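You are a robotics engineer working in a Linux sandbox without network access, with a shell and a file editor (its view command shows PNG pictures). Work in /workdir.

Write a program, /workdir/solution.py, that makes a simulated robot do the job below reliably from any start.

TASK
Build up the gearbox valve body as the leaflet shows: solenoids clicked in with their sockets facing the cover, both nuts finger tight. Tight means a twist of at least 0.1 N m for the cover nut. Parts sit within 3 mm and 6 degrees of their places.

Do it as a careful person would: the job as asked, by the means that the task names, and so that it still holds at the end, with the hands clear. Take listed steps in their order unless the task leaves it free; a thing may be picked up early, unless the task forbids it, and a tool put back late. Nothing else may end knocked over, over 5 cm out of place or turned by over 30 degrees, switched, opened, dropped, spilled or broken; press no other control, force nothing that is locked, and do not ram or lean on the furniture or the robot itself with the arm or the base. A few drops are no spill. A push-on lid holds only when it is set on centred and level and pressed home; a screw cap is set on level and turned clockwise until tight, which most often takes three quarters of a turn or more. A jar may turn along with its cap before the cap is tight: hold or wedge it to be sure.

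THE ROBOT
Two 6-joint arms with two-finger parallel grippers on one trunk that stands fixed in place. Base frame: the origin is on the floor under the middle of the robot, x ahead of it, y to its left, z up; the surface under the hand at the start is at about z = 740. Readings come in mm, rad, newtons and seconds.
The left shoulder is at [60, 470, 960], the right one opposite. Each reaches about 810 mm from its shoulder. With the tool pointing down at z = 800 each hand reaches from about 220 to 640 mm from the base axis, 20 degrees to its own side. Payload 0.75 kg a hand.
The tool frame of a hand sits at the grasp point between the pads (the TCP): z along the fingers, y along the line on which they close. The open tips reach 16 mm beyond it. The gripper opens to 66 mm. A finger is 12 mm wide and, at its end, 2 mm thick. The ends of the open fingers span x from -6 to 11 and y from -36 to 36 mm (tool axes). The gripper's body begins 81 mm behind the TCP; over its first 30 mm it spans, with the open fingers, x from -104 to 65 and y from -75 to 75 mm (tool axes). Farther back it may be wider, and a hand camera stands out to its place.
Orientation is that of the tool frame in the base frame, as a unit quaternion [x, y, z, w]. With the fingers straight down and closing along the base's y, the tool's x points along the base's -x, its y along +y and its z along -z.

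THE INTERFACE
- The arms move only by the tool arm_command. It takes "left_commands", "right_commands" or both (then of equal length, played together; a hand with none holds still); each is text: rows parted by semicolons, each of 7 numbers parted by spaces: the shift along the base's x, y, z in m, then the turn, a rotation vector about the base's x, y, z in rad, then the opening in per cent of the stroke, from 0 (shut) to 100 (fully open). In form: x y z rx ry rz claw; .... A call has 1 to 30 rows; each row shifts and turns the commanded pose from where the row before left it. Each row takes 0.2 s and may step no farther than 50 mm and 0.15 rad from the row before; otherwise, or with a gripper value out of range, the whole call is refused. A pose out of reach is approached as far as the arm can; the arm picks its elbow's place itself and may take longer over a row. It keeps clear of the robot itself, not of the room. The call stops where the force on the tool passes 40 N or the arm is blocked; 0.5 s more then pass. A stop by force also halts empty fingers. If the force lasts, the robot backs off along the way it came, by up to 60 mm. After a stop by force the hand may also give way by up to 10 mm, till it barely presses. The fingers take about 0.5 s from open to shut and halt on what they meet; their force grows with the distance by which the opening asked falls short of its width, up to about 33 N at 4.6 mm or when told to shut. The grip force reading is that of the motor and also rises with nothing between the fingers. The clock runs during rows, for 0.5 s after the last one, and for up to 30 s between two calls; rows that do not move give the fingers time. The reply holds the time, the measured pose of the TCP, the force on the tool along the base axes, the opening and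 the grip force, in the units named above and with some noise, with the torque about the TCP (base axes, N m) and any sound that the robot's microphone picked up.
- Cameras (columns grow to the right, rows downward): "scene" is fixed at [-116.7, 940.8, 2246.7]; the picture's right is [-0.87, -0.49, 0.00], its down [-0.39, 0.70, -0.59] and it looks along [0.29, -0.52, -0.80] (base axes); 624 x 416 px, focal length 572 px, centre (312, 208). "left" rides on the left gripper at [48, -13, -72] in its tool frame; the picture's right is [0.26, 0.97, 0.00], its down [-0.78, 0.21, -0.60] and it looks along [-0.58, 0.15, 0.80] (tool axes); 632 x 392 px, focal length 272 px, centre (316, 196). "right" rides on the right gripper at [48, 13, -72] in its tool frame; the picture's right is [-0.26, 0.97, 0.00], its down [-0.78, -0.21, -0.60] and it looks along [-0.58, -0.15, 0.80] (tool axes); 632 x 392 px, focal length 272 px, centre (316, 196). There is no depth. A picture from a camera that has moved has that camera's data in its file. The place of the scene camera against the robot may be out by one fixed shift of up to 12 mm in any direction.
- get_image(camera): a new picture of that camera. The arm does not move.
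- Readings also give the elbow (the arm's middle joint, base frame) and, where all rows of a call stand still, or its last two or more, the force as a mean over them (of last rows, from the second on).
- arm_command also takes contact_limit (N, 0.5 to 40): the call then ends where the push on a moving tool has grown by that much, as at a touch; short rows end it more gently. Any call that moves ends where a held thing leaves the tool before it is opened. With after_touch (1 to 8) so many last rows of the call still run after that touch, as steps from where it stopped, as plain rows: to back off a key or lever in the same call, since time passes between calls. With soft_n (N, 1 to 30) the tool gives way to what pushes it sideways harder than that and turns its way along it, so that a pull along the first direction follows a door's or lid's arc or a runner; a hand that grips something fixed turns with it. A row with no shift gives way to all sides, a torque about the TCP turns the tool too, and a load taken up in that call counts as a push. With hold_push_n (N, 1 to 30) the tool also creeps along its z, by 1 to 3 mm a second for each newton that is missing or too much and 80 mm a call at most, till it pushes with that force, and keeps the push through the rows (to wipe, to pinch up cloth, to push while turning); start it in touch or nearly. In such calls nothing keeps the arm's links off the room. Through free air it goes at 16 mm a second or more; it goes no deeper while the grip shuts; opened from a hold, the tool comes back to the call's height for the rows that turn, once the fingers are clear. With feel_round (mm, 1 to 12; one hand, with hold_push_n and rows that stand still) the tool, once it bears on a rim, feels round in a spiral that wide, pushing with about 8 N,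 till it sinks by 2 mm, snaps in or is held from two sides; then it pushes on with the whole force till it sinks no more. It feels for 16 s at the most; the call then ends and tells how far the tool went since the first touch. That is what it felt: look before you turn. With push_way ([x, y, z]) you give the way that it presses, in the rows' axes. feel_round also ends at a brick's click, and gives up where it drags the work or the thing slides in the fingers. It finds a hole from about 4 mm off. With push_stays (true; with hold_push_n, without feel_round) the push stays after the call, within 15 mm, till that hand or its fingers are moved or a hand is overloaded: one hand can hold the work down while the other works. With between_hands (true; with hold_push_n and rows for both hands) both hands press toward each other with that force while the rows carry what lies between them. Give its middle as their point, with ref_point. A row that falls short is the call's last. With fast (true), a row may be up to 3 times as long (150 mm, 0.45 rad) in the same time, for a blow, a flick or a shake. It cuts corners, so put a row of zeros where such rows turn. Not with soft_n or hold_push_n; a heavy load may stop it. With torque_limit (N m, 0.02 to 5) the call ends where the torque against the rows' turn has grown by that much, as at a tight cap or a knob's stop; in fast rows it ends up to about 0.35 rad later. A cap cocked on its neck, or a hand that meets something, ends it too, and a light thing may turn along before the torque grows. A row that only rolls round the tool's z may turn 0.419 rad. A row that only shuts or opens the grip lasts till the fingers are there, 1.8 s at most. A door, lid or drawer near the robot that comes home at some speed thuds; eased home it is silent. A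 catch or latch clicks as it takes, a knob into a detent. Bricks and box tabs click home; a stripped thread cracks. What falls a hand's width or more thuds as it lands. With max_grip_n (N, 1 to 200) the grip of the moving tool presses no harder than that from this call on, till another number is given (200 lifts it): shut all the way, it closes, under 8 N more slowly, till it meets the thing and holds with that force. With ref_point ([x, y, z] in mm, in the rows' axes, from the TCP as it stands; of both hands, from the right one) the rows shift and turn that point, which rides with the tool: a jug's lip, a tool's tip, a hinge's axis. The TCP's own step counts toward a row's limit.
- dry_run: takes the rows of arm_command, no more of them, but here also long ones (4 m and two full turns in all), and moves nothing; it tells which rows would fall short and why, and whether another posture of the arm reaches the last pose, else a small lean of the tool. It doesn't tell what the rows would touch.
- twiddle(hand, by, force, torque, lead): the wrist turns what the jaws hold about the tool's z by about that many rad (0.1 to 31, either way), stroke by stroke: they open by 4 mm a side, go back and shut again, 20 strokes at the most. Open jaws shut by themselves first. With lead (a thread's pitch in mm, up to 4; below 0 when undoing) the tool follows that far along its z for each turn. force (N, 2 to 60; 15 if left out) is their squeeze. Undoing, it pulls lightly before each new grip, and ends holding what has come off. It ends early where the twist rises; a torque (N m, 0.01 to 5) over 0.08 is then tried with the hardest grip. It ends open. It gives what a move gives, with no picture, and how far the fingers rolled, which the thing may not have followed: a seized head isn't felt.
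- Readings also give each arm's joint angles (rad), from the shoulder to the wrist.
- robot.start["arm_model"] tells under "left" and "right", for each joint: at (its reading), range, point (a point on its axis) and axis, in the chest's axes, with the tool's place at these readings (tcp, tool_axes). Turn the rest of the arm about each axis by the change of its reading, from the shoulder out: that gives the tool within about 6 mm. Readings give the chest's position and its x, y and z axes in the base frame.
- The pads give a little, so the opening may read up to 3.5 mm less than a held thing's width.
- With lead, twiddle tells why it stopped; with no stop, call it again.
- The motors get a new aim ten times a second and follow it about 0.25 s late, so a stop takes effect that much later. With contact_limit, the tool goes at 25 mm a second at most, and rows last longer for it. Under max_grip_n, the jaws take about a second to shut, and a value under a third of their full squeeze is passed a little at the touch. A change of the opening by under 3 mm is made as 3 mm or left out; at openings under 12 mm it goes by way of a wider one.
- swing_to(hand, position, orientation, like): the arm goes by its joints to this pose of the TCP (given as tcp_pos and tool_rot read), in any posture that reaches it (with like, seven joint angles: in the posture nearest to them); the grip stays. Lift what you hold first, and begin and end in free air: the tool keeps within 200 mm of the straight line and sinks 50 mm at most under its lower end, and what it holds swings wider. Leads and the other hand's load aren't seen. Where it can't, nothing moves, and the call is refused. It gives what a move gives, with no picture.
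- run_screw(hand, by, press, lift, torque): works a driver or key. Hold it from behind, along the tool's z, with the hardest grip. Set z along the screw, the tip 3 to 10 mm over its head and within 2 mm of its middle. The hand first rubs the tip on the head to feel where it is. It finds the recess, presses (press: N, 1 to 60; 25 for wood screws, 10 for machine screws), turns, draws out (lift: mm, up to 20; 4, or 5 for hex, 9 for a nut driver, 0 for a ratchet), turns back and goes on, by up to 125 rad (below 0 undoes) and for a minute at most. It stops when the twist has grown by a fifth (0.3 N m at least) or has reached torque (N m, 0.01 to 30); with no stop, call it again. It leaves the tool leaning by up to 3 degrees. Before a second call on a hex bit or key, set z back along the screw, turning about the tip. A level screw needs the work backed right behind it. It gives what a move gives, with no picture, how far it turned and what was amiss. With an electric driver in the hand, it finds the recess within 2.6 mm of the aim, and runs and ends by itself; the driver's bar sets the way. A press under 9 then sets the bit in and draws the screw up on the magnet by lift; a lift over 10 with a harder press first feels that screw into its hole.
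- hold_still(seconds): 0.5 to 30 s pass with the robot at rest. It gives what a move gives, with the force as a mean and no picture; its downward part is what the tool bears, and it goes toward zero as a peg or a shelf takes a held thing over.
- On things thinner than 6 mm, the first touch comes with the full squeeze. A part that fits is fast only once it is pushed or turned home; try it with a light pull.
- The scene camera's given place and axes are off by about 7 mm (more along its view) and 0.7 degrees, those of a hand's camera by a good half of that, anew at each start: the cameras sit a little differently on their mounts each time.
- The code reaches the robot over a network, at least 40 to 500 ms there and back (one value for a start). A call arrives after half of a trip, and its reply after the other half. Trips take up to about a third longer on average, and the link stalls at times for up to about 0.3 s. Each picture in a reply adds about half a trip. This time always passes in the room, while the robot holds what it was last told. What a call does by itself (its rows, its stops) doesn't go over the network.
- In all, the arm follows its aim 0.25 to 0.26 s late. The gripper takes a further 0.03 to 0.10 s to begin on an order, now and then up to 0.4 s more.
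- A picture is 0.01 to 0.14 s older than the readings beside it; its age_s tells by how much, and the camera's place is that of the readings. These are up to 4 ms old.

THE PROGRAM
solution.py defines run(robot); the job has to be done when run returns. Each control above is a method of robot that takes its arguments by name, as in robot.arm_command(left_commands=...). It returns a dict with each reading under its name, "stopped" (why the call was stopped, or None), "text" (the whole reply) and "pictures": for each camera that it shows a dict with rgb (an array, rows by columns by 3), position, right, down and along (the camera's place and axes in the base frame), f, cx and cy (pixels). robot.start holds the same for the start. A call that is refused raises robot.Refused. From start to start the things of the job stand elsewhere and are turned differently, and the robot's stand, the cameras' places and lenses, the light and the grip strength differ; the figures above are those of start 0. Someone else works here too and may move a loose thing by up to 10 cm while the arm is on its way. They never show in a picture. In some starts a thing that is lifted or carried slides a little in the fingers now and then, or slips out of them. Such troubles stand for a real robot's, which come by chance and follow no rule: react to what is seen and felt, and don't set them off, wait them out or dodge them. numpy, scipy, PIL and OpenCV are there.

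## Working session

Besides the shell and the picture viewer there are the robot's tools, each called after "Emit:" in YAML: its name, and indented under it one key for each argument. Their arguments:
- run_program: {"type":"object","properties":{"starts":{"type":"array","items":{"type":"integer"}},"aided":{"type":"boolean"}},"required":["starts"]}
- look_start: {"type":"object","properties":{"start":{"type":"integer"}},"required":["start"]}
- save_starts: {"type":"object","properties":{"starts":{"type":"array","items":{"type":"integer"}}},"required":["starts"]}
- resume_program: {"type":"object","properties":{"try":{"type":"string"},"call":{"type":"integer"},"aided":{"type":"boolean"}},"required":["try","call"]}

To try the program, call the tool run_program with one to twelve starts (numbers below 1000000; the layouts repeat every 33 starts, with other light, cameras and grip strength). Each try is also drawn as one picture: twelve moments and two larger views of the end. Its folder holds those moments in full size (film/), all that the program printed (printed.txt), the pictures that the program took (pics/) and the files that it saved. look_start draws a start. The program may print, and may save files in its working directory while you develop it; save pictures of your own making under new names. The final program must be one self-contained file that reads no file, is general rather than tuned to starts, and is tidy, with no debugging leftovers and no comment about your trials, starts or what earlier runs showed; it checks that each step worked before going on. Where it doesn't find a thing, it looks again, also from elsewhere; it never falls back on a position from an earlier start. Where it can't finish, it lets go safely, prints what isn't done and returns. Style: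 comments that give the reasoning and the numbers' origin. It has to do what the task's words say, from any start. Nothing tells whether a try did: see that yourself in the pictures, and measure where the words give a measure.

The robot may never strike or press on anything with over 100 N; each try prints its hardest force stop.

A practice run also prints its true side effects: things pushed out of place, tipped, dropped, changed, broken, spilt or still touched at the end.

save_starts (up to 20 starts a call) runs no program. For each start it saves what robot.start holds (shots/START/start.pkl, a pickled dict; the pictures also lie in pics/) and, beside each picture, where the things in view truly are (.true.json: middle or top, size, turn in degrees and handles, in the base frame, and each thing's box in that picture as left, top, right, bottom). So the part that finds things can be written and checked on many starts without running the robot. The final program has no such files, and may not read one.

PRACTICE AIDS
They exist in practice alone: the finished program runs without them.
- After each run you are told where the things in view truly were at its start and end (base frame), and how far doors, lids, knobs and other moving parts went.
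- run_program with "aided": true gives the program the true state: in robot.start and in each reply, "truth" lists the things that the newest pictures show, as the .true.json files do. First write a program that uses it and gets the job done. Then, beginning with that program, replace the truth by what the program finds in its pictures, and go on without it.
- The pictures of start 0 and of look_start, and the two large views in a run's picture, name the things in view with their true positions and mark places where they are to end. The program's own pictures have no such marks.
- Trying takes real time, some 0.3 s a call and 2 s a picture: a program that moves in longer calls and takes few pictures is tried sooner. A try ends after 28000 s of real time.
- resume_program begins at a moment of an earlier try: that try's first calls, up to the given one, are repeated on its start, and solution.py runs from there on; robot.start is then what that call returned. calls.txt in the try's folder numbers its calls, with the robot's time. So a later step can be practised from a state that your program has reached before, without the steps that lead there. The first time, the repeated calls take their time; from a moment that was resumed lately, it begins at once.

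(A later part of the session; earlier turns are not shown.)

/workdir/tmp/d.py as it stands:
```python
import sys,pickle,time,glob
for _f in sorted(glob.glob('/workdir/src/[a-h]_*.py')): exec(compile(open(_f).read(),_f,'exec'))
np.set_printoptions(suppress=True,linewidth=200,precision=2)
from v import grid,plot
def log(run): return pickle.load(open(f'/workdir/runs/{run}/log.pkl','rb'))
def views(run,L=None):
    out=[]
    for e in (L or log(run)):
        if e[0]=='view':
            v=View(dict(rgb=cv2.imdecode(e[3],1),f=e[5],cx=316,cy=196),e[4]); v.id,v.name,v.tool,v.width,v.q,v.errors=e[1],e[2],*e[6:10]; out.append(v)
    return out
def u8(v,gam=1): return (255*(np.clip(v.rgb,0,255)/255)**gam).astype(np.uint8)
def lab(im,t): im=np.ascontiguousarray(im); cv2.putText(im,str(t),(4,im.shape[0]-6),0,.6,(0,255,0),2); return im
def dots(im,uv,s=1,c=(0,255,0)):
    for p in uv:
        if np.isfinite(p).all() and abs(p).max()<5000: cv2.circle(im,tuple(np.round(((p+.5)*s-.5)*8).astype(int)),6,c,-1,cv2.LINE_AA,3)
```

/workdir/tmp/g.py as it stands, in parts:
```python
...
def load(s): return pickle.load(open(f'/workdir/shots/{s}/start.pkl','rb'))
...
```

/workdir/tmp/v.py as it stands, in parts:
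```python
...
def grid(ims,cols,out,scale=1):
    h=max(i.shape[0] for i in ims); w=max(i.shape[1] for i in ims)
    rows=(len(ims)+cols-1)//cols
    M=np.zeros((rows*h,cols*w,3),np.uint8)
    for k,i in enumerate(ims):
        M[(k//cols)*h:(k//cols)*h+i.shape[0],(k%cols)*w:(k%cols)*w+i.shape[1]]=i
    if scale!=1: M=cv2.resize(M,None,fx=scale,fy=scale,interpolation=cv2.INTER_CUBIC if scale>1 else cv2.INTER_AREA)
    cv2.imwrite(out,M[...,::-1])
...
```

Emit:
run_program:
  starts: [0]

```text
start 0: the program ran to its end; ended at 325 s after 241 calls; force stops 1, the hardest at 45 N; side effects: vb nut1 is still touched; picture: runs/012_start0/film.png
truly, at the start (base frame, mm): accumulator piston middle [607.0, -87.0, 752.0], turned -97.0 degrees; coil spring middle [381.0, -180.0, 762.0], turned -59.0 degrees; accumulator piston middle [589.0, -137.0, 752.0], turned -99.0 degrees; coil spring middle [408.0, -223.0, 762.0], turned -59.0 degrees; accumulator piston middle [580.0, -229.0, 752.0], turned -61.0 degrees; coil spring middle [355.0, -137.0, 762.0], turned -59.0 degrees; oil screen middle [305.0, -151.0, 766.0], turned -59.0 degrees; oil screen middle [326.0, -185.0, 766.0], turned -59.0 degrees; feed pipe middle [361.0, -242.0, 772.0], turned -59.0 degrees; accumulator cover middle [609.0, 335.0, 755.0], turned -104.0 degrees; shift solenoid middle [415.0, 468.0, 781.0], turned -59.0 degrees; shift solenoid middle [442.0, 425.0, 781.0], turned -59.0 degrees; shift solenoid middle [468.0, 383.0, 781.0], turned -59.0 degrees; shift solenoid middle [361.0, 435.0, 781.0], turned -59.0 degrees; shift solenoid middle [387.0, 392.0, 781.0], turned -59.0 degrees; shift solenoid middle [413.0, 349.0, 781.0], turned -59.0 degrees
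truly, at the end (base frame, mm): accumulator piston middle [607.0, -87.0, 752.0], turned -97.0 degrees; coil spring middle [381.0, -183.0, 762.0], turned -59.0 degrees; accumulator piston middle [589.0, -137.0, 752.0], turned -99.0 degrees; coil spring middle [407.0, -225.0, 762.0], turned -59.0 degrees; oil screen middle [304.0, -153.0, 766.0], turned -59.0 degrees; oil screen middle [487.0, -38.0, 812.0], turned -30.0 degrees; feed pipe middle [433.0, -7.0, 797.0], turned -91.0 degrees; accumulator cover middle [457.0, 115.0, 830.0], turned -90.0 degrees; shift solenoid middle [415.0, 468.0, 781.0], turned -59.0 degrees; shift solenoid middle [442.0, 425.0, 781.0], turned -59.0 degrees; shift solenoid middle [537.0, 185.0, 803.0], turned -90.0 degrees; shift solenoid middle [361.0, 435.0, 781.0], turned -59.0 degrees; shift solenoid middle [387.0, 392.0, 781.0], turned -59.0 degrees; cover nut middle [679.0, -193.0, 746.0], turned -109.0 degrees; cover nut middle [322.0, -350.0, 983.0], turned -131.0 degrees; solenoid holder middle [418.0, 411.0, 755.0], turned -59.0 degrees
```

```bash
cd /workdir; cat runs/012_start0/notes.txt | cut -c1-260
```

```text
left [  0.     4.25   4.78 -11.92 -31.3   17.27   0.45  -1.06  -0.05  -2.53  -0.85   6.02  -6.92 -52.75   1.63  -3.58]
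right [ -0.     2.77  -0.25  44.98 -29.01  22.25   4.3    0.06  -8.92  -4.22   5.44  -6.57   0.09 -57.95   0.14 -14.36]
solenoid pre 38
solenoid pre2 40
  at [1.17 0.43 0.59] [0.5 0.  1.5] 42
  width 26.5 33.0 [1.17 0.13 0.89] 44
  lifted 26.5 [ 0.6 -0.3 -4.6] 46
hover 68.11 52
   down 25 [ 0.63 -0.27  2.37 -0.04 -0.38 -0.16] [ 2.2 -0.4  0.9] 26.5
   push 8 {} [ 0.68 -0.09 -2.99 -0.11 -0.11 -0.  ] z 42.5 [-0.7 -0.4  6.5] 26.5
   push 14 {} [ 0.2  -0.1  -0.09 -0.11 -0.11 -0.  ] z 42.41 [-4.9  1.8 12.8] 26.5
   push 20 {} [ 0.39 -0.2  -0.25 -0.23 -0.45 -0.01] z 42.16 [-3.6  1.4 19.9] 26.5
   push 26 {} [ 0.3  -0.1  -0.09 -0.   -0.11 -0.  ] z 42.07 [-6.9  4.6 25.6] 26.5
   push 30 {} [ 3.35  0.01 -5.82 -0.46 -0.79 -0.02] z 36.25 [-10.6   6.2  28.5] 26.9
59
  released 16.29 61
  after 63 35.82
  swung 36.61
  inspect 66
screen pre 69
screen pre2 71
  at [ 0.32 -0.65 -0.65] [0.2 0.7 2.2] 73
  width 12.6 33.2 [ 1.04 -0.47  0.27] 75
  lifted 12.6 [ 0.4 -0.1 -2.5] 77
hover 46.73 86
    d 3 got 8.07 [-8.64 -5.18] [-0.6 -0.4  8.8] 12.6
    d 6 got 4.31 [-6.21 -3.9 ] [-0.6  1.9 10.6] 12.6
    d 9 got 4.0 [-4.4  -5.41] [-1.1  0.  13.2] 12.6
    d 12 got 3.64 [-4.11 -3.62] [ 1.9  3.4 14.2] 12.6
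   push 8 {} [ 0.7  -2.    0.04 -0.42  0.28 -0.19] z 43.12 [ 0.3 -0.2  8.2] 12.6
   push 16 {} [ 0.61  1.59 -0.16  0.32 -0.35  0.23] z 42.97 [-0.3 -1.6 17.3] 12.6
  released 24.49 94
  after 96 73.21
  swung 74.07
pipe pre 99
pipe pre2 102
  at [-0.48 -0.12 -0.29] [0.6 0.4 2.2] 104
  width 8.5 32.9 [-0.46 -0.13 -0.08] 106
  lifted 8.5 [-0.4  0.4 -4. ] 108
hover 58.07 117
    d 3 got 3.39 [0.58 0.14] [-0.8  0.2 -2.3] 6.5
    d 6 got 6.53 [-0.63  2.14] [2.2 2.5 0.2] 6.5
    d 9 got 7.47 [1.09 1.32] [1.4 1.  1.6] 6.5
    d 12 got 7.96 [1.89 1.41] [ 0.2 -0.2 -1.5] 6.5
    d 15 got 8.02 [1.08 2.52] [2.3 3.7 0.8] 6.5
  #123 t=178.1 arm_command None ['the right tool went since the first touch: [-5.3, 7.7, -2.8]']
   push 12 {'feel_round': 4} [-2.03  7.88 -3.23  1.53 -1.48 -0.33] z 46.83 [-5.4 -8.8  8.7] 5.4
   push 20 {} [ 13.37  -0.61 -15.39   1.71  -1.4   -0.72] z 31.44 [ 7.4  3.3 15.6] 3.1
  released 17.49 126
  #127 t=183.9 arm_command stopped in row 3 (right hand): the force on the tool passed its limit at 45 N (the readings are from after the stop); the commanded pose is now the measured one ['stops so far: 1, the hardest at 45 N', 'stopped in row 3 (right hand):
  after 128 19.81
  #129 t=184.8 swing_to None ['stops so far: 1, the hardest at 45 N']
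  swung 19.64
  #130 t=188.6 arm_command None ['stops so far: 1, the hardest at 45 N']
  inspect 131
  #132 t=193.1 arm_command None ['stops so far: 1, the hardest at 45 N']
piston pre 133
  #134 t=194.5 arm_command None ['stops so far: 1, the hardest at 45 N']
piston pre2 135
  #136 t=196.2 arm_command None ['stops so far: 1, the hardest at 45 N']
  at [-0.07  0.48 -0.46] [-5.  -1.4  1.9] 137
  #138 t=198.1 arm_command None ['stops so far: 1, the hardest at 45 N']
  width 28.6 32.6 [-1.09 -0.55 -0.99] 139
  #140 t=200.4 arm_command None ['stops so far: 1, the hardest at 45 N']
  lifted 28.6 [ 0.8  0.  -3.4] 141
  #142 t=205.5 arm_command None ['stops so far: 1, the hardest at 45 N']
  #143 t=206.3 arm_command None ['stops so far: 1, the hardest at 45 N']
hover 36.65 144 True
  #145 t=207.3 arm_command None ['stops so far: 1, the hardest at 45 N']
    d 3 got 2.36 [ 0.54 -0.11] [-0.5  0.5  1.5] 28.6
  #146 t=208.1 arm_command None ['stops so far: 1, the hardest at 45 N']
    d 6 got 3.89 [ 1.44 -0.24] [0.  1.2 1.6] 28.6
  #147 t=208.9 arm_command None ['stops so far: 1, the hardest at 45 N']
    d 9 got 5.16 [0.27 0.74] [1.  1.2 3.2] 28.6
  #148 t=209.7 arm_command None ['stops so far: 1, the hardest at 45 N']
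    d 12 got 9.24 [0.31 0.82] [-3.2 -4.2  3.7] 28.6
  #149 t=210.5 arm_command None ['stops so far: 1, the hardest at 45 N']
    d 15 got 12.04 [0.23 0.79] [-3.4 -3.1  3.3] 28.6
  #150 t=211.3 arm_command None ['stops so far: 1, the hardest at 45 N']
    d 18 got 14.45 [0.54 1.18] [-0.6 -0.6  3.1] 28.6
  #151 t=212.1 arm_command None ['stops so far: 1, the hardest at 45 N']
    d 21 got 15.62 [0.48 1.15] [-0.8 -0.3  5.4] 28.6
  #152 t=212.9 arm_command None ['stops so far: 1, the hardest at 45 N']
    d 24 got 17.62 [0.78 1.54] [-2.2 -2.1  6.7] 28.6
  #153 t=216.5 arm_command None ['stops so far: 1, the hardest at 45 N']
   push 8 {} [ 0.11  0.08 -0.1   0.05 -0.1  -0.02] z 18.93 [-4.6 -7.9  9.9] 28.6
  #154 t=217.5 arm_command None ['stops so far: 1, the hardest at 45 N']
  released 18.57 155
  #156 t=219.8 arm_command None ['stops so far: 1, the hardest at 45 N']
  after 157 73.59
  #158 t=220.8 swing_to None ['stops so far: 1, the hardest at 45 N']
  swung 74.64
  #159 t=227.0 arm_command None ['stops so far: 1, the hardest at 45 N']
spring pre 160
  #161 t=228.3 arm_command None ['stops so far: 1, the hardest at 45 N']
spring pre2 162
  #163 t=230.0 arm_command None ['stops so far: 1, the hardest at 45 N']
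  at [-1.05 -0.04 -1.95] [0.7 0.6 1.8] 164
  #165 t=231.1 arm_command None ['stops so far: 1, the hardest at 45 N']
  width 16.3 33.7 [-0.27 -1.35 -2.15] 166
  #167 t=233.5 arm_command None ['stops so far: 1, the hardest at 45 N']
  lifted 16.3 [-0.6 -0.1 -3.2] 168
  #169 t=238.4 arm_command None ['stops so far: 1, the hardest at 45 N']
  #170 t=239.2 arm_command None ['stops so far: 1, the hardest at 45 N']
  #171 t=240.0 arm_command None ['stops so far: 1, the hardest at 45 N']
  #172 t=240.8 arm_command None ['stops so far: 1, the hardest at 45 N']
  #173 t=241.6 arm_command None ['stops so far: 1, the hardest at 45 N']
  #174 t=242.5 arm_command None ['stops so far: 1, the hardest at 45 N']
  #175 t=243.3 arm_command None ['stops so far: 1, the hardest at 45 N']
  #176 t=244.1 arm_command None ['stops so far: 1, the hardest at 45 N']
hover 51.81 177
  #178 t=245.0 arm_command None ['stops so far: 1, the hardest at 45 N']
    d 3 got 2.3 [0.74 0.04] [-2.4 -4.3  0.9] 16.3
  #179 t=245.8 arm_command None ['stops so far: 1, the hardest at 45 N']
    d 6 got 3.48 [0.47 0.31] [-0.5 -1.1  3.4] 16.3
  #180 t=246.6 arm_command None ['stops so far: 1, the hardest at 45 N']
    d 9 got 3.76 [1.17 1.4 ] [-5.9 -8.1  3.5] 16.3
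  #181 t=247.6 arm_command None ['stops so far: 1, the hardest at 45 N']
  released 45.67 182
  #183 t=249.9 arm_command None ['stops so far: 1, the hardest at 45 N']
  after 184 91.79
  #185 t=250.9 swing_to None ['stops so far: 1, the hardest at 45 N']
  swung 92.6
  #186 t=254.8 arm_command None ['stops so far: 1, the hardest at 45 N']
  #187 t=259.3 arm_command None ['stops so far: 1, the hardest at 45 N']
  inspect 188
  #189 t=265.6 arm_command None ['stops so far: 1, the hardest at 45 N']
cover pre 190
  #191 t=267.0 arm_command None ['stops so far: 1, the hardest at 45 N']
  #192 t=267.8 arm_command None ['stops so far: 1, the hardest at 45 N']
  #193 t=268.6 arm_command None ['stops so far: 1, the hardest at 45 N']
cover pre2 194
  #195 t=270.1 arm_command None ['stops so far: 1, the hardest at 45 N']
  at [ 2.72 -0.82  2.12] [-6.1  0.9  1.3] 196
  #197 t=271.7 arm_command None ['stops so far: 1, the hardest at 45 N']
  width 43.9 32.8 [ 1.33 -0.81  2.48] 198
  #199 t=274.1 arm_command None ['stops so far: 1, the hardest at 45 N']
  lifted 43.9 [ 5.8 -1.5 -7.3] 200
  #201 t=279.2 arm_command None ['stops so far: 1, the hardest at 45 N']
  #202 t=280.0 arm_command None ['stops so far: 1, the hardest at 45 N']
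  #203 t=280.8 arm_command None ['stops so far: 1, the hardest at 45 N']
  #204 t=281.6 arm_command None ['stops so far: 1, the hardest at 45 N']
  #205 t=282.5 arm_command None ['stops so far: 1, the hardest at 45 N']
  #206 t=283.3 arm_command None ['stops so far: 1, the hardest at 45 N']
  #207 t=284.1 arm_command None ['stops so far: 1, the hardest at 45 N']
hover 68.5 208
  #209 t=285.0 arm_command None ['stops so far: 1, the hardest at 45 N']
    d 3 got 1.18 [0.01 0.38] [ 0.  -0.6 -2.1] 43.9
  #210 t=285.8 arm_command None ['stops so far: 1, the hardest at 45 N']
    d 6 got 3.16 [0.1  0.49] [ 0.7 -0.6 -2.3] 43.9
  #211 t=286.6 arm_command None ['stops so far: 1, the hardest at 45 N']
    d 9 got 6.05 [0.18 0.  ] [ 0.2  0.2 -2.2] 43.9
  #212 t=287.3 arm_command None ['stops so far: 1, the hardest at 45 N']
    d 12 got 9.05 [0.16 0.12] [-0.4 -0.4 -1.6] 43.9
  #213 t=288.1 arm_command None ['stops so far: 1, the hardest at 45 N']
    d 15 got 11.84 [0.44 0.32] [ 0.8  0.2 -2.4] 43.9
  #214 t=288.9 arm_command None ['stops so far: 1, the hardest at 45 N']
    d 18 got 14.84 [0.22 0.64] [ 1.   0.3 -0.9] 43.9
  #215 t=289.7 arm_command None ['stops so far: 1, the hardest at 45 N']
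    d 21 got 15.43 [0.61 0.74] [-2.2  3.   3.2] 43.9
  #216 t=290.7 arm_command None ['stops so far: 1, the hardest at 45 N']
    d 24 got 15.73 [0.81 0.84] [-4.   4.7  5.5] 43.9
  #217 t=294.4 arm_command None ['stops so far: 1, the hardest at 45 N']
   push 8 {} [ 0.6   0.11 -0.3  -0.16  0.   -0.32] z 52.47 [-3.9  5.3  5.1] 43.9
  #218 t=295.8 arm_command None ['stops so far: 1, the hardest at 45 N']
  released 51.98 219
  #220 t=298.2 arm_command None ['stops so far: 1, the hardest at 45 N']
  after 221 114.25
  #222 t=299.1 swing_to None ['stops so far: 1, the hardest at 45 N']
  swung 113.95
  #223 t=302.3 arm_command None ['stops so far: 1, the hardest at 45 N']
  inspect 224
  #225 t=305.5 arm_command None ['stops so far: 1, the hardest at 45 N']
  #226 t=309.7 arm_command None ['stops so far: 1, the hardest at 45 N']
  inspect 227
  #228 t=313.4 arm_command None ['stops so far: 1, the hardest at 45 N']
nut pre 229
  #230 t=314.8 arm_command None ['stops so far: 1, the hardest at 45 N']
  #231 t=315.6 arm_command None ['stops so far: 1, the hardest at 45 N']
  #232 t=316.5 arm_command None ['stops so far: 1, the hardest at 45 N']
  #233 t=317.3 arm_command None ['stops so far: 1, the hardest at 45 N']
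nut pre2 234
  #235 t=318.9 arm_command None ['stops so far: 1, the hardest at 45 N']
  at [-0.92 -0.86 -1.79] [1.1 0.1 2.3] 236
  #237 t=320.0 arm_command None ['stops so far: 1, the hardest at 45 N']
  width 13.6 33.2 [-0.92 -0.55 -1.49] 238
  #239 t=322.3 arm_command None ['stops so far: 1, the hardest at 45 N']
  lifted 13.6 [ 0.4 -0.1 -2.8] 240
  #241 t=325.4 arm_command None ['stops so far: 1, the hardest at 45 N']
cpu 3.57
```

```bash
cd /workdir/tmp; cat > a16.py <<'E'
from d import *
L=log('012_start0')
V={v.id:v for v in views('012_start0',L)}
print(sorted(V))
grid([lab(u8(V[i]),i) for i in (52,59,61,66,77,86,94,96,108,117,126,131)],3,'a.png',0.9)
grid([lab(u8(V[i]),i) for i in (135,141,144,157,162,177,184,188,194,208,224,227,234,236,240)],3,'b.png',0.9)
for e in L:
    if e[0]=='call' and e[1] in (58,87): print(e[3],e[4].keys(),e[4]['text'])
E
OMP_NUM_THREADS=1 python3 a16.py; cat ../shots/0/pics/000_scene.true.json | head -c 1800
```

```text
[4, 6, 8, 10, 12, 14, 16, 18, 21, 23, 25, 27, 29, 31, 33, 35, 38, 40, 42, 44, 46, 52, 59, 61, 63, 66, 69, 71, 73, 75, 77, 86, 94, 96, 99, 102, 104, 106, 108, 117, 126, 128, 131, 133, 135, 137, 139, 141, 144, 155, 157, 160, 162, 164, 166, 168, 177, 182, 184, 188, 190, 194, 196, 198, 200, 208, 219, 221, 224, 227, 229, 234, 236, 238, 240]
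{'left_commands': '0.000000 0.000000 0.000000 0.000000 0.000000 0.000000 0.000000;0.000000 0.000000 0.000000 0.000000 0.000000 0.000000 0.000000;0.000000 0.000000 0.000000 0.000000 0.000000 0.000000 0.000000;0.000000 0.000000 0.000000 0.000000 0.000000 0.000000 0.000000;0.000000 0.000000 0.000000 0.000000 0.000000 0.000000 0.000000;0.000000 0.000000 0.000000 0.000000 0.000000 0.000000 0.000000;0.000000 0.000000 0.000000 0.000000 0.000000 0.000000 0.000000;0.000000 0.000000 0.000000 0.000000 0.000000 0.000000 0.000000;0.000000 0.000000 0.000000 0.000000 0.000000 0.000000 0.000000;0.000000 0.000000 0.000000 0.000000 0.000000 0.000000 0.000000;0.000000 0.000000 0.000000 0.000000 0.000000 0.000000 0.000000;0.000000 0.000000 0.000000 0.000000 0.000000 0.000000 0.000000;0.000000 0.000000 0.000000 0.000000 0.000000 0.000000 0.000000;0.000000 0.000000 0.000000 0.000000 0.000000 0.000000 0.000000;0.000000 0.000000 0.000000 0.000000 0.000000 0.000000 0.000000', 'hold_push_n': 30, 'push_way': [0.0, 0.0, -1.0]} dict_keys(['stopped', 'text', 't', 'left_tcp_pos', 'left_tool_rot', 'left_wrist_force', 'left_mean force', 'left_moment', 'left_opening', 'left_gripper_force', 'left_joint angles', 'left_elbow', 'right_tcp_pos', 'right_tool_rot', 'right_wrist_force', 'right_mean force', 'right_moment', 'right_opening', 'right_gripper_force', 'right_joint angles', 'right_elbow', "left joints allow a turn about the tool's z of", 'chest position', 'chest axes']) t: 93.5
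left_tcp_pos: [548.3, 187.4, 828.3]
left_tool_rot: [0.006, 1.0, -0.007, 0.003]
left_wrist_force: [-10.6, 6.2, 28.5]
left_mean force: [-10.78, 6.5, 27.19]
left_moment: [0.26, 0.38, 0.0]
left_opening: 26.9
left_gripper_force: 32.7
left_joint angles: [0.522, 0.892, 0.0, 0.929, 0.009, 1.311, 0.506]
left_elbow: [295.1, 335.2, 1101.9]
right_tcp_pos: [323.5, -354.8, 999.7]
right_tool_rot: [-0.026, 0.999, -0.024, -0.003]
right_wrist_force: [3.5, 2.0, 1.1]
right_mean force: [3.76, 1.84, 1.14]
right_moment: [-0.08, 0.13, 0.0]
right_opening: 66.0
right_gripper_force: 0.1
right_joint angles: [0.442, -0.195, 0.0, 1.99, -0.042, 1.374, 0.398]
right_elbow: [59.9, -470.1, 1265.9]
left joints allow a turn about the tool's z of: [3.491, -2.443]
chest position: [-0.8, -0.2, 959.9]
chest axes: [[1.0, 0.0, 0.0008], [0.0, 1.0, 0.0], [-0.0008, 0.0, 1.0]]
{'right_commands': '-0.000718 -0.000731 -0.002904 -0.004984 0.004893 -0.000084 0.000000'} dict_keys(['stopped', 'text', 't', 'left_tcp_pos', 'left_tool_rot', 'left_wrist_force', 'left_moment', 'left_opening', 'left_gripper_force', 'left_joint angles', 'left_elbow', 'right_tcp_pos', 'right_tool_rot', 'right_wrist_force', 'right_moment', 'right_opening', 'right_gripper_force', 'right_joint angles', 'right_elbow', "right joints allow a turn about the tool's z of", 'chest position', 'chest axes']) t: 126.6
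left_tcp_pos: [318.9, 450.4, 1000.4]
left_tool_rot: [0.005, 1.0, -0.006, -0.015]
left_wrist_force: [2.9, -0.5, 0.0]
left_moment: [0.04, -0.09, 0.0]
left_opening: 65.6
left_gripper_force: 0.1
left_joint angles: [0.066, -0.286, 0.0, 2.073, 0.014, 1.384, 0.052]
left_elbow: [33.2, 472.0, 1265.1]
right_tcp_pos: [486.5, -40.9, 830.1]
right_tool_rot: [-0.512, 0.859, -0.017, 0.013]
right_wrist_force: [-0.6, -0.4, 8.8]
right_moment: [-0.14, 0.18, 0.05]
right_opening: 12.6
right_gripper_force: 33.0
right_joint angles: [0.801, 1.25, 0.0, 0.216, -0.04, 1.658, -0.279]
right_elbow: [270.9, -251.9, 998.0]
right joints allow a turn about the tool's z of: [3.316, -2.793]
chest position: [-0.2, 0.1, 959.9]
chest axes: [[1.0, 0.0, 0.0002], [0.0, 1.0, 0.0], [-0.0002, 0.0, 1.0]]
{"time_s": 0.0, "things": [{"name": "accumulator piston", "centre": [607.0, -87.0, 752.0], "size": [30.0, 30.0, 24.0], "yaw": -97.0, "tilt": 0, "foot_top_z": [740.0, 764.0], "box": [272, 178, 281, 189]}, {"name": "coil spring", "centre": [381.0, -180.0, 762.0], "size": [18.0, 18.0, 32.0], "yaw": -59.0, "tilt": 0, "foot_top_z": [746.0, 778.0], "box": [346, 183, 351, 191]}, {"name": "accumulator piston", "centre": [589.0, -137.0, 752.0], "size": [30.0, 30.0, 24.0], "yaw": -99.0, "tilt": 0, "foot_top_z": [740.0, 764.0]}, {"name": "coil spring", "centre": [408.0, -223.0, 762.0], "size": [18.0, 18.0, 32.0], "yaw": -59.0, "tilt": 0, "foot_top_z": [746.0, 778.0], "box": [345, 172, 350, 180]}, {"name": "accumulator piston", "centre": [580.0, -229.0, 752.0], "size": [30.0, 30.0, 24.0], "yaw": -61.0, "tilt": 0, "foot_top_z": [740.0, 764.0], "box": [300, 154, 309, 165]}, {"name": "coil spring", "centre": [355.0, -137.0, 762.0], "size": [18.0, 18.0, 32.0], "yaw": -59.0, "tilt": 0, "foot_top_z": [746.0, 778.0], "box": [347, 195,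 352, 203]}, {"name": "oil screen", "centre": [305.0, -151.0, 766.0], "size": [14.0, 14.0, 40.0], "yaw": -59.0, "tilt": 0, "foot_top_z": [746.0, 786.0], "box": [363, 197, 368, 206]}, {"name": "oil screen", "centre": [326.0, -185.0, 766.0], "size": [14.0, 14.0, 40.0], "yaw": -59.0, "tilt": 0, "foot_top_z": [746.0, 786.0], "box": [362, 188, 367, 196]}, {"name": "feed pipe", "centre": [361.0, -242.0, 772.0], "size": [54.0, 10.0, 53.0], "yaw": -59.0, "tilt": 0, "foot_top_z": [746.0, 799.0], "box": [360, 167, 365, 186]}, {"name": "accumulator cover", "centre": [609.0, 335.0, 755.0], "size": [180.0, 44.0, 30.0], "yaw": -104.0, "tilt": 0, "foot_top_z": [740.0, 770.0], "box": [173, 252, 228, 302]}, {"name": "shift solenoid", "centre": [415.0, 468.0, 781.0], "size": [
```

View /workdir/tmp/a.png

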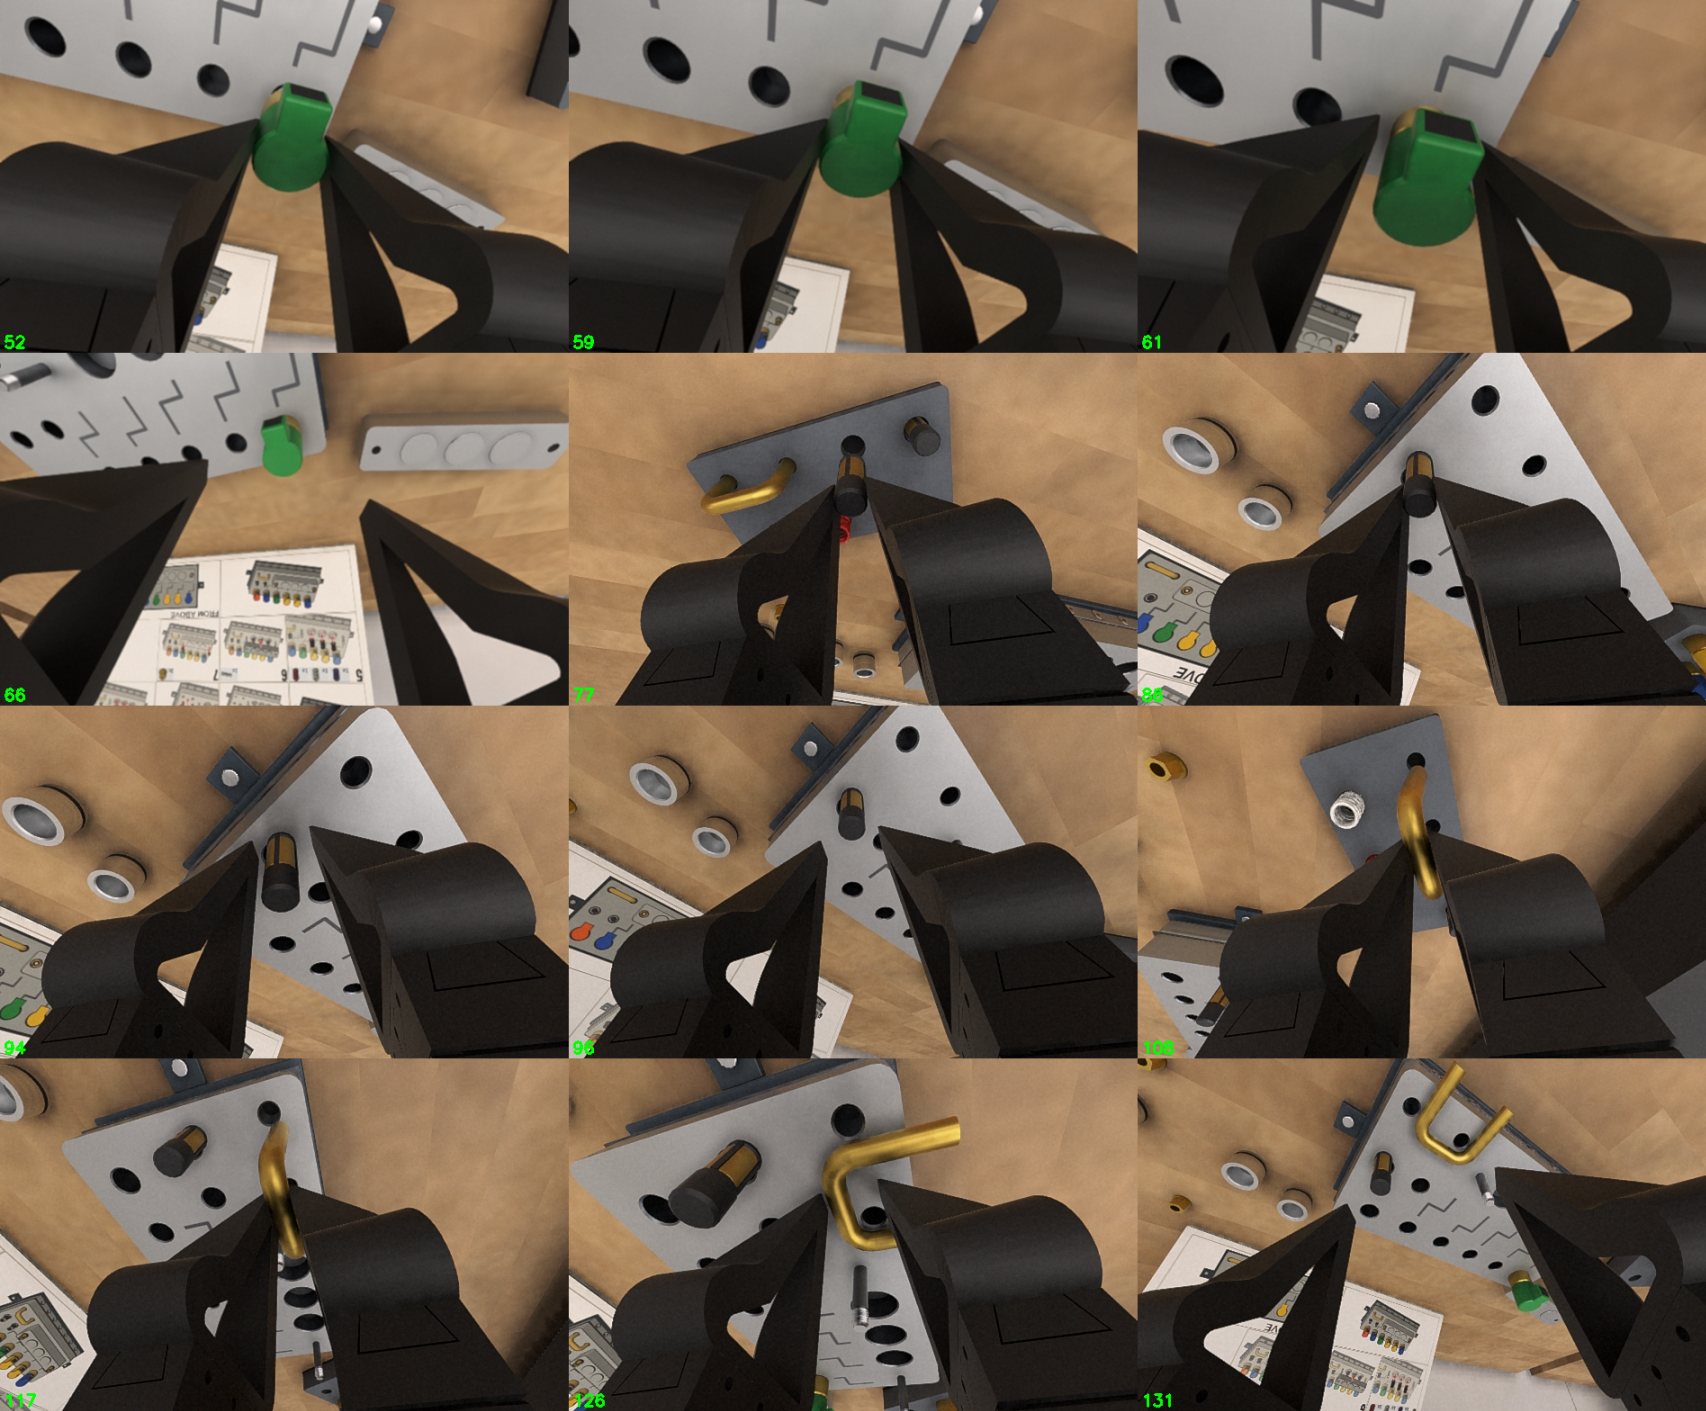

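View /workdir/tmp/b.png

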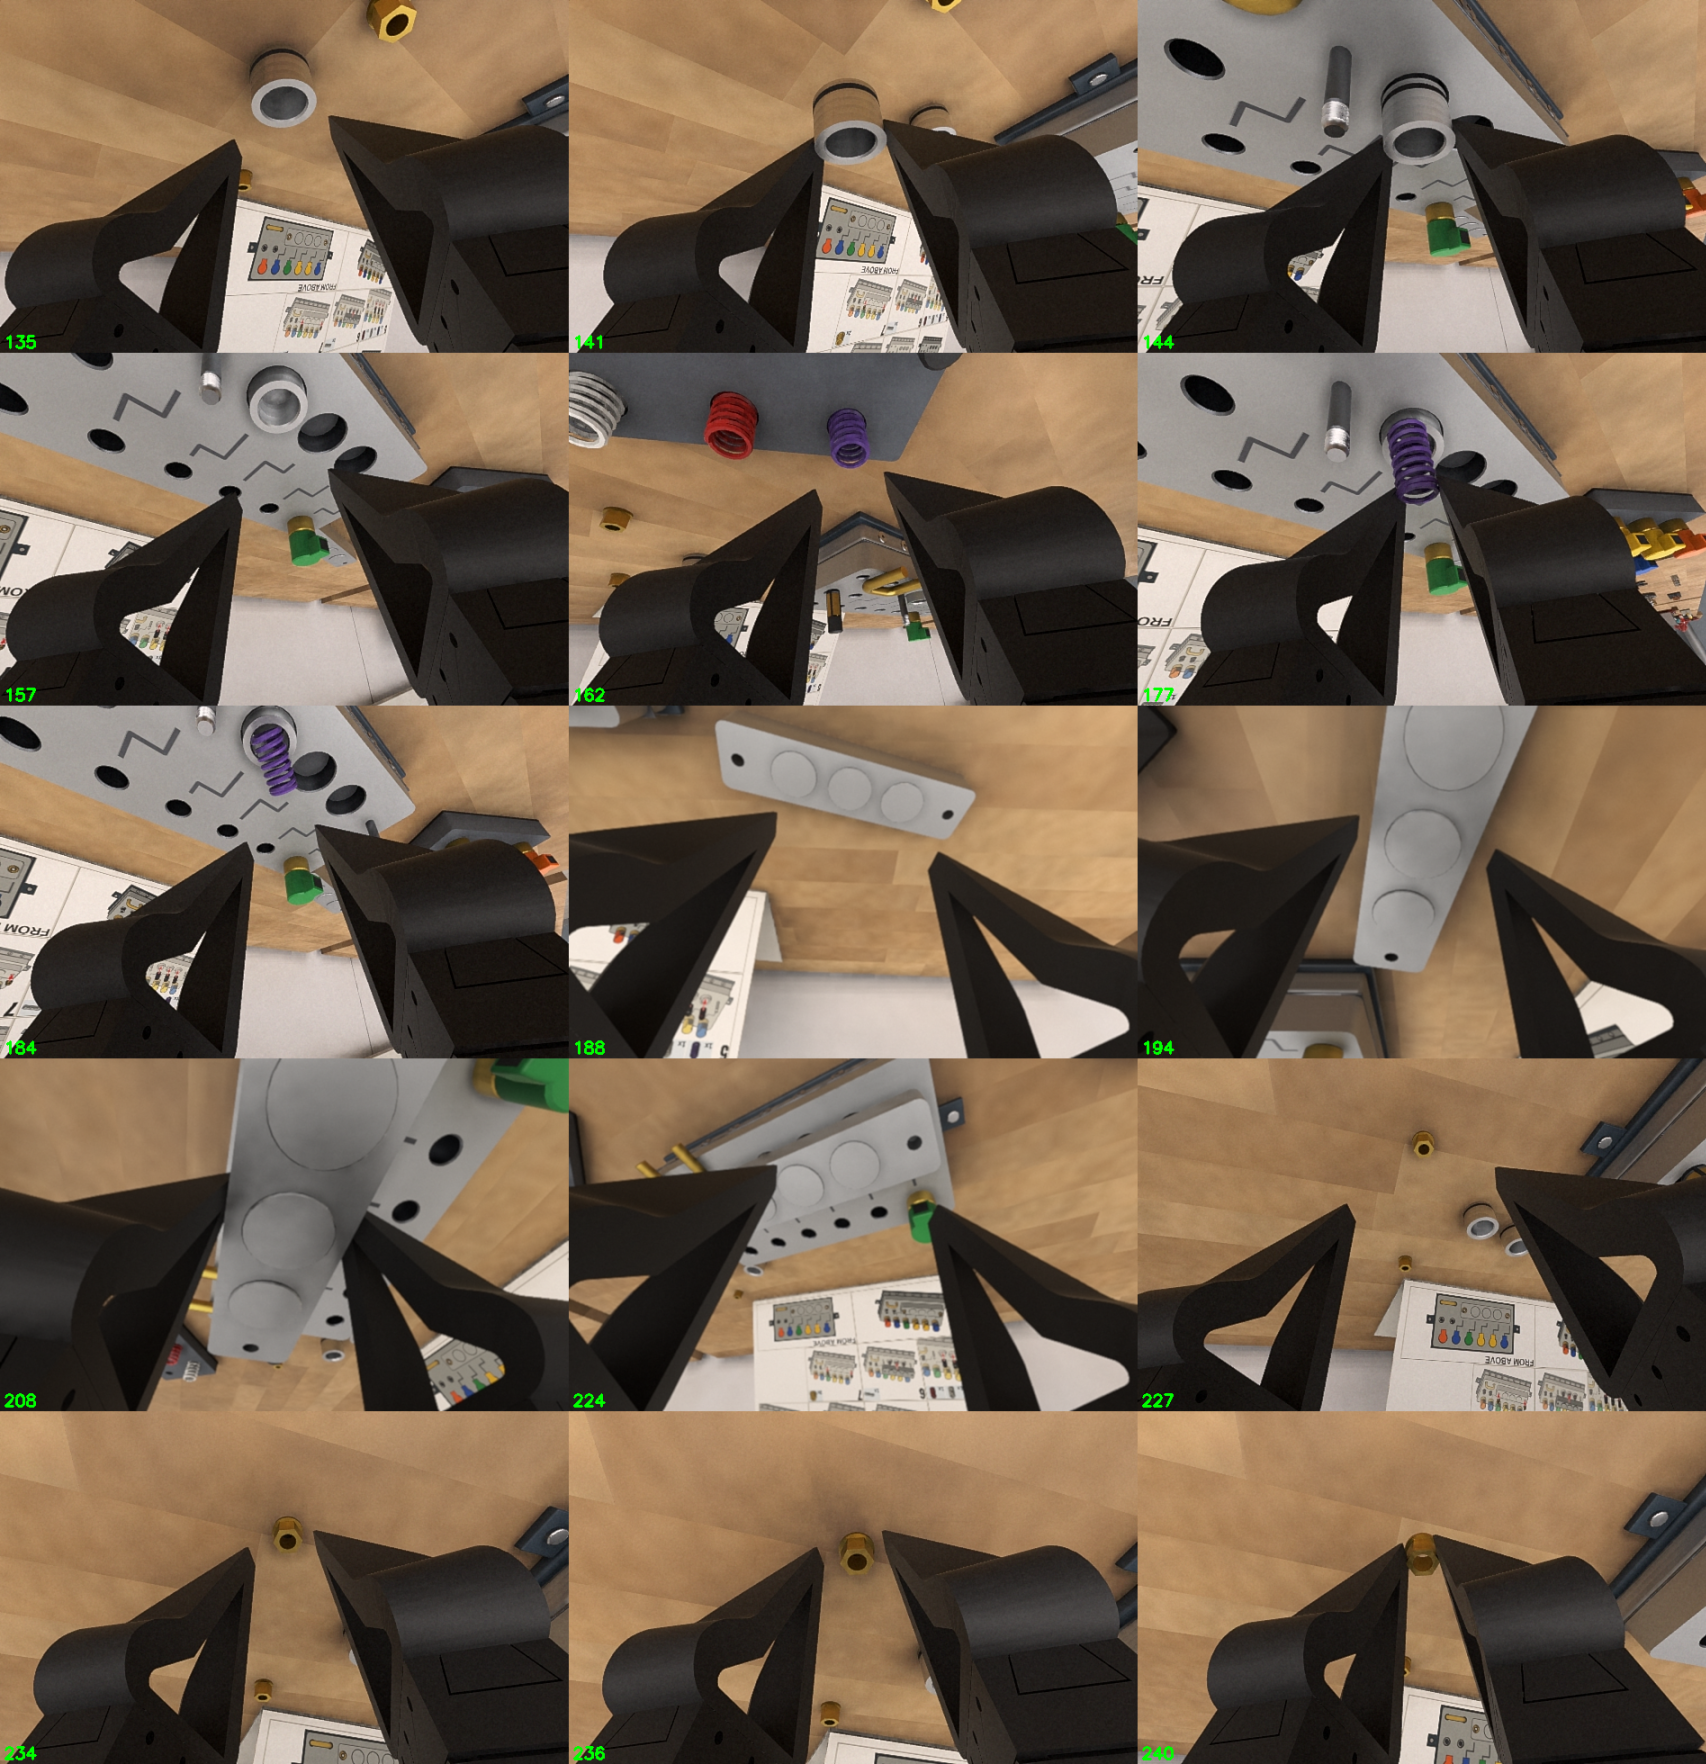

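```bash
cd /workdir/tmp; cat > a16.py <<'E'
from d import *
L=log('012_start0')
for e in L:
    if e[0]=='call' and 106<=e[1]<=122 and e[2]!='get_image': print(e[1],e[4]['right_opening'],e[4]['right_tcp_pos'],e[4]['right_wrist_force'],e[4]['right_joint angles'])
E
python3 a16.py; ls ../runs/012_start0 ../runs/012_start0/film; python3 -c "
import json;d=json.load(open('/workdir/shots/0/pics/000_scene.true.json'));print(d.keys());print([ (t['name'],list(t.keys())) for t in d['things']][-5:])"
```

```text
107 8.5 [363.2, -242.6, 842.9] [-0.4, 0.4, -4.0] [0.66, 0.309, 0.0, 1.925, -0.038, 0.934, -1.496]
109 8.5 [444.8, -16.9, 856.4] [-1.0, -1.1, -0.5] [0.883, 1.176, 0.0, 0.276, -0.049, 1.707, -0.726]
110 6.5 [443.1, -19.4, 842.9] [-1.5, -1.1, 2.3] [0.883, 1.18, 0.0, 0.314, -0.051, 1.686, -0.724]
111 6.5 [444.7, -15.7, 853.3] [0.2, 0.1, -2.5] [0.883, 1.18, 0.0, 0.278, -0.044, 1.698, -0.726]
112 6.5 [443.7, -21.1, 843.0] [-0.1, 0.8, 2.6] [0.88, 1.203, 0.0, 0.267, -0.047, 1.719, -0.724]
113 6.5 [447.0, -18.6, 849.6] [1.2, 0.6, -3.7] [0.88, 1.173, 0.0, 0.305, -0.051, 1.682, -0.726]
114 6.5 [443.7, -19.0, 859.5] [-0.7, -1.7, -1.7] [0.881, 1.141, 0.0, 0.333, -0.047, 1.686, -0.721]
115 6.5 [443.2, -19.0, 842.5] [-2.9, -5.0, 0.9] [0.881, 1.178, 0.0, 0.319, -0.047, 1.681, -0.728]
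116 6.5 [445.7, -16.2, 854.7] [4.6, 4.4, -1.9] [0.881, 1.176, 0.0, 0.281, -0.045, 1.696, -0.728]
118 6.5 [445.2, -18.2, 846.4] [-0.8, 0.2, -2.3] [0.881, 1.143, 0.0, 0.375, -0.051, 1.642, -0.73]
119 6.5 [444.0, -16.2, 843.2] [2.2, 2.5, 0.2] [0.883, 1.152, 0.0, 0.368, -0.044, 1.639, -0.724]
120 6.5 [445.7, -17.0, 842.3] [1.4, 1.0, 1.6] [0.881, 1.159, 0.0, 0.356, -0.049, 1.644, -0.724]
121 6.5 [446.5, -16.9, 841.8] [0.2, -0.2, -1.5] [0.881, 1.159, 0.0, 0.36, -0.049, 1.637, -0.724]
122 6.5 [445.7, -15.8, 841.7] [2.3, 3.7, 0.8] [0.883, 1.15, 0.0, 0.379, -0.049, 1.623, -0.724]
../runs/012_start0:
calls.txt
film
film.png
log.pkl
notes.txt
pics
printed.txt
solution.py

../runs/012_start0/film:
00_0s.png
01_17s.png
02_40s.png
03_59s.png
04_75s.png
05_97s.png
06_127s.png
07_159s.png
08_189s.png
09_227s.png
10_283s.png
11_325s.png
dict_keys(['time_s', 'things'])
[('shift solenoid', ['name', 'centre', 'size', 'yaw', 'tilt', 'foot_top_z', 'box']), ('shift solenoid', ['name', 'centre', 'size', 'yaw', 'tilt', 'foot_top_z', 'box']), ('shift solenoid', ['name', 'centre', 'size', 'yaw', 'tilt', 'foot_top_z', 'box']), ('shift solenoid', ['name', 'centre', 'size', 'yaw', 'tilt', 'foot_top_z', 'box']), ('shift solenoid', ['name', 'centre', 'size', 'yaw', 'tilt', 'foot_top_z', 'box'])]
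```

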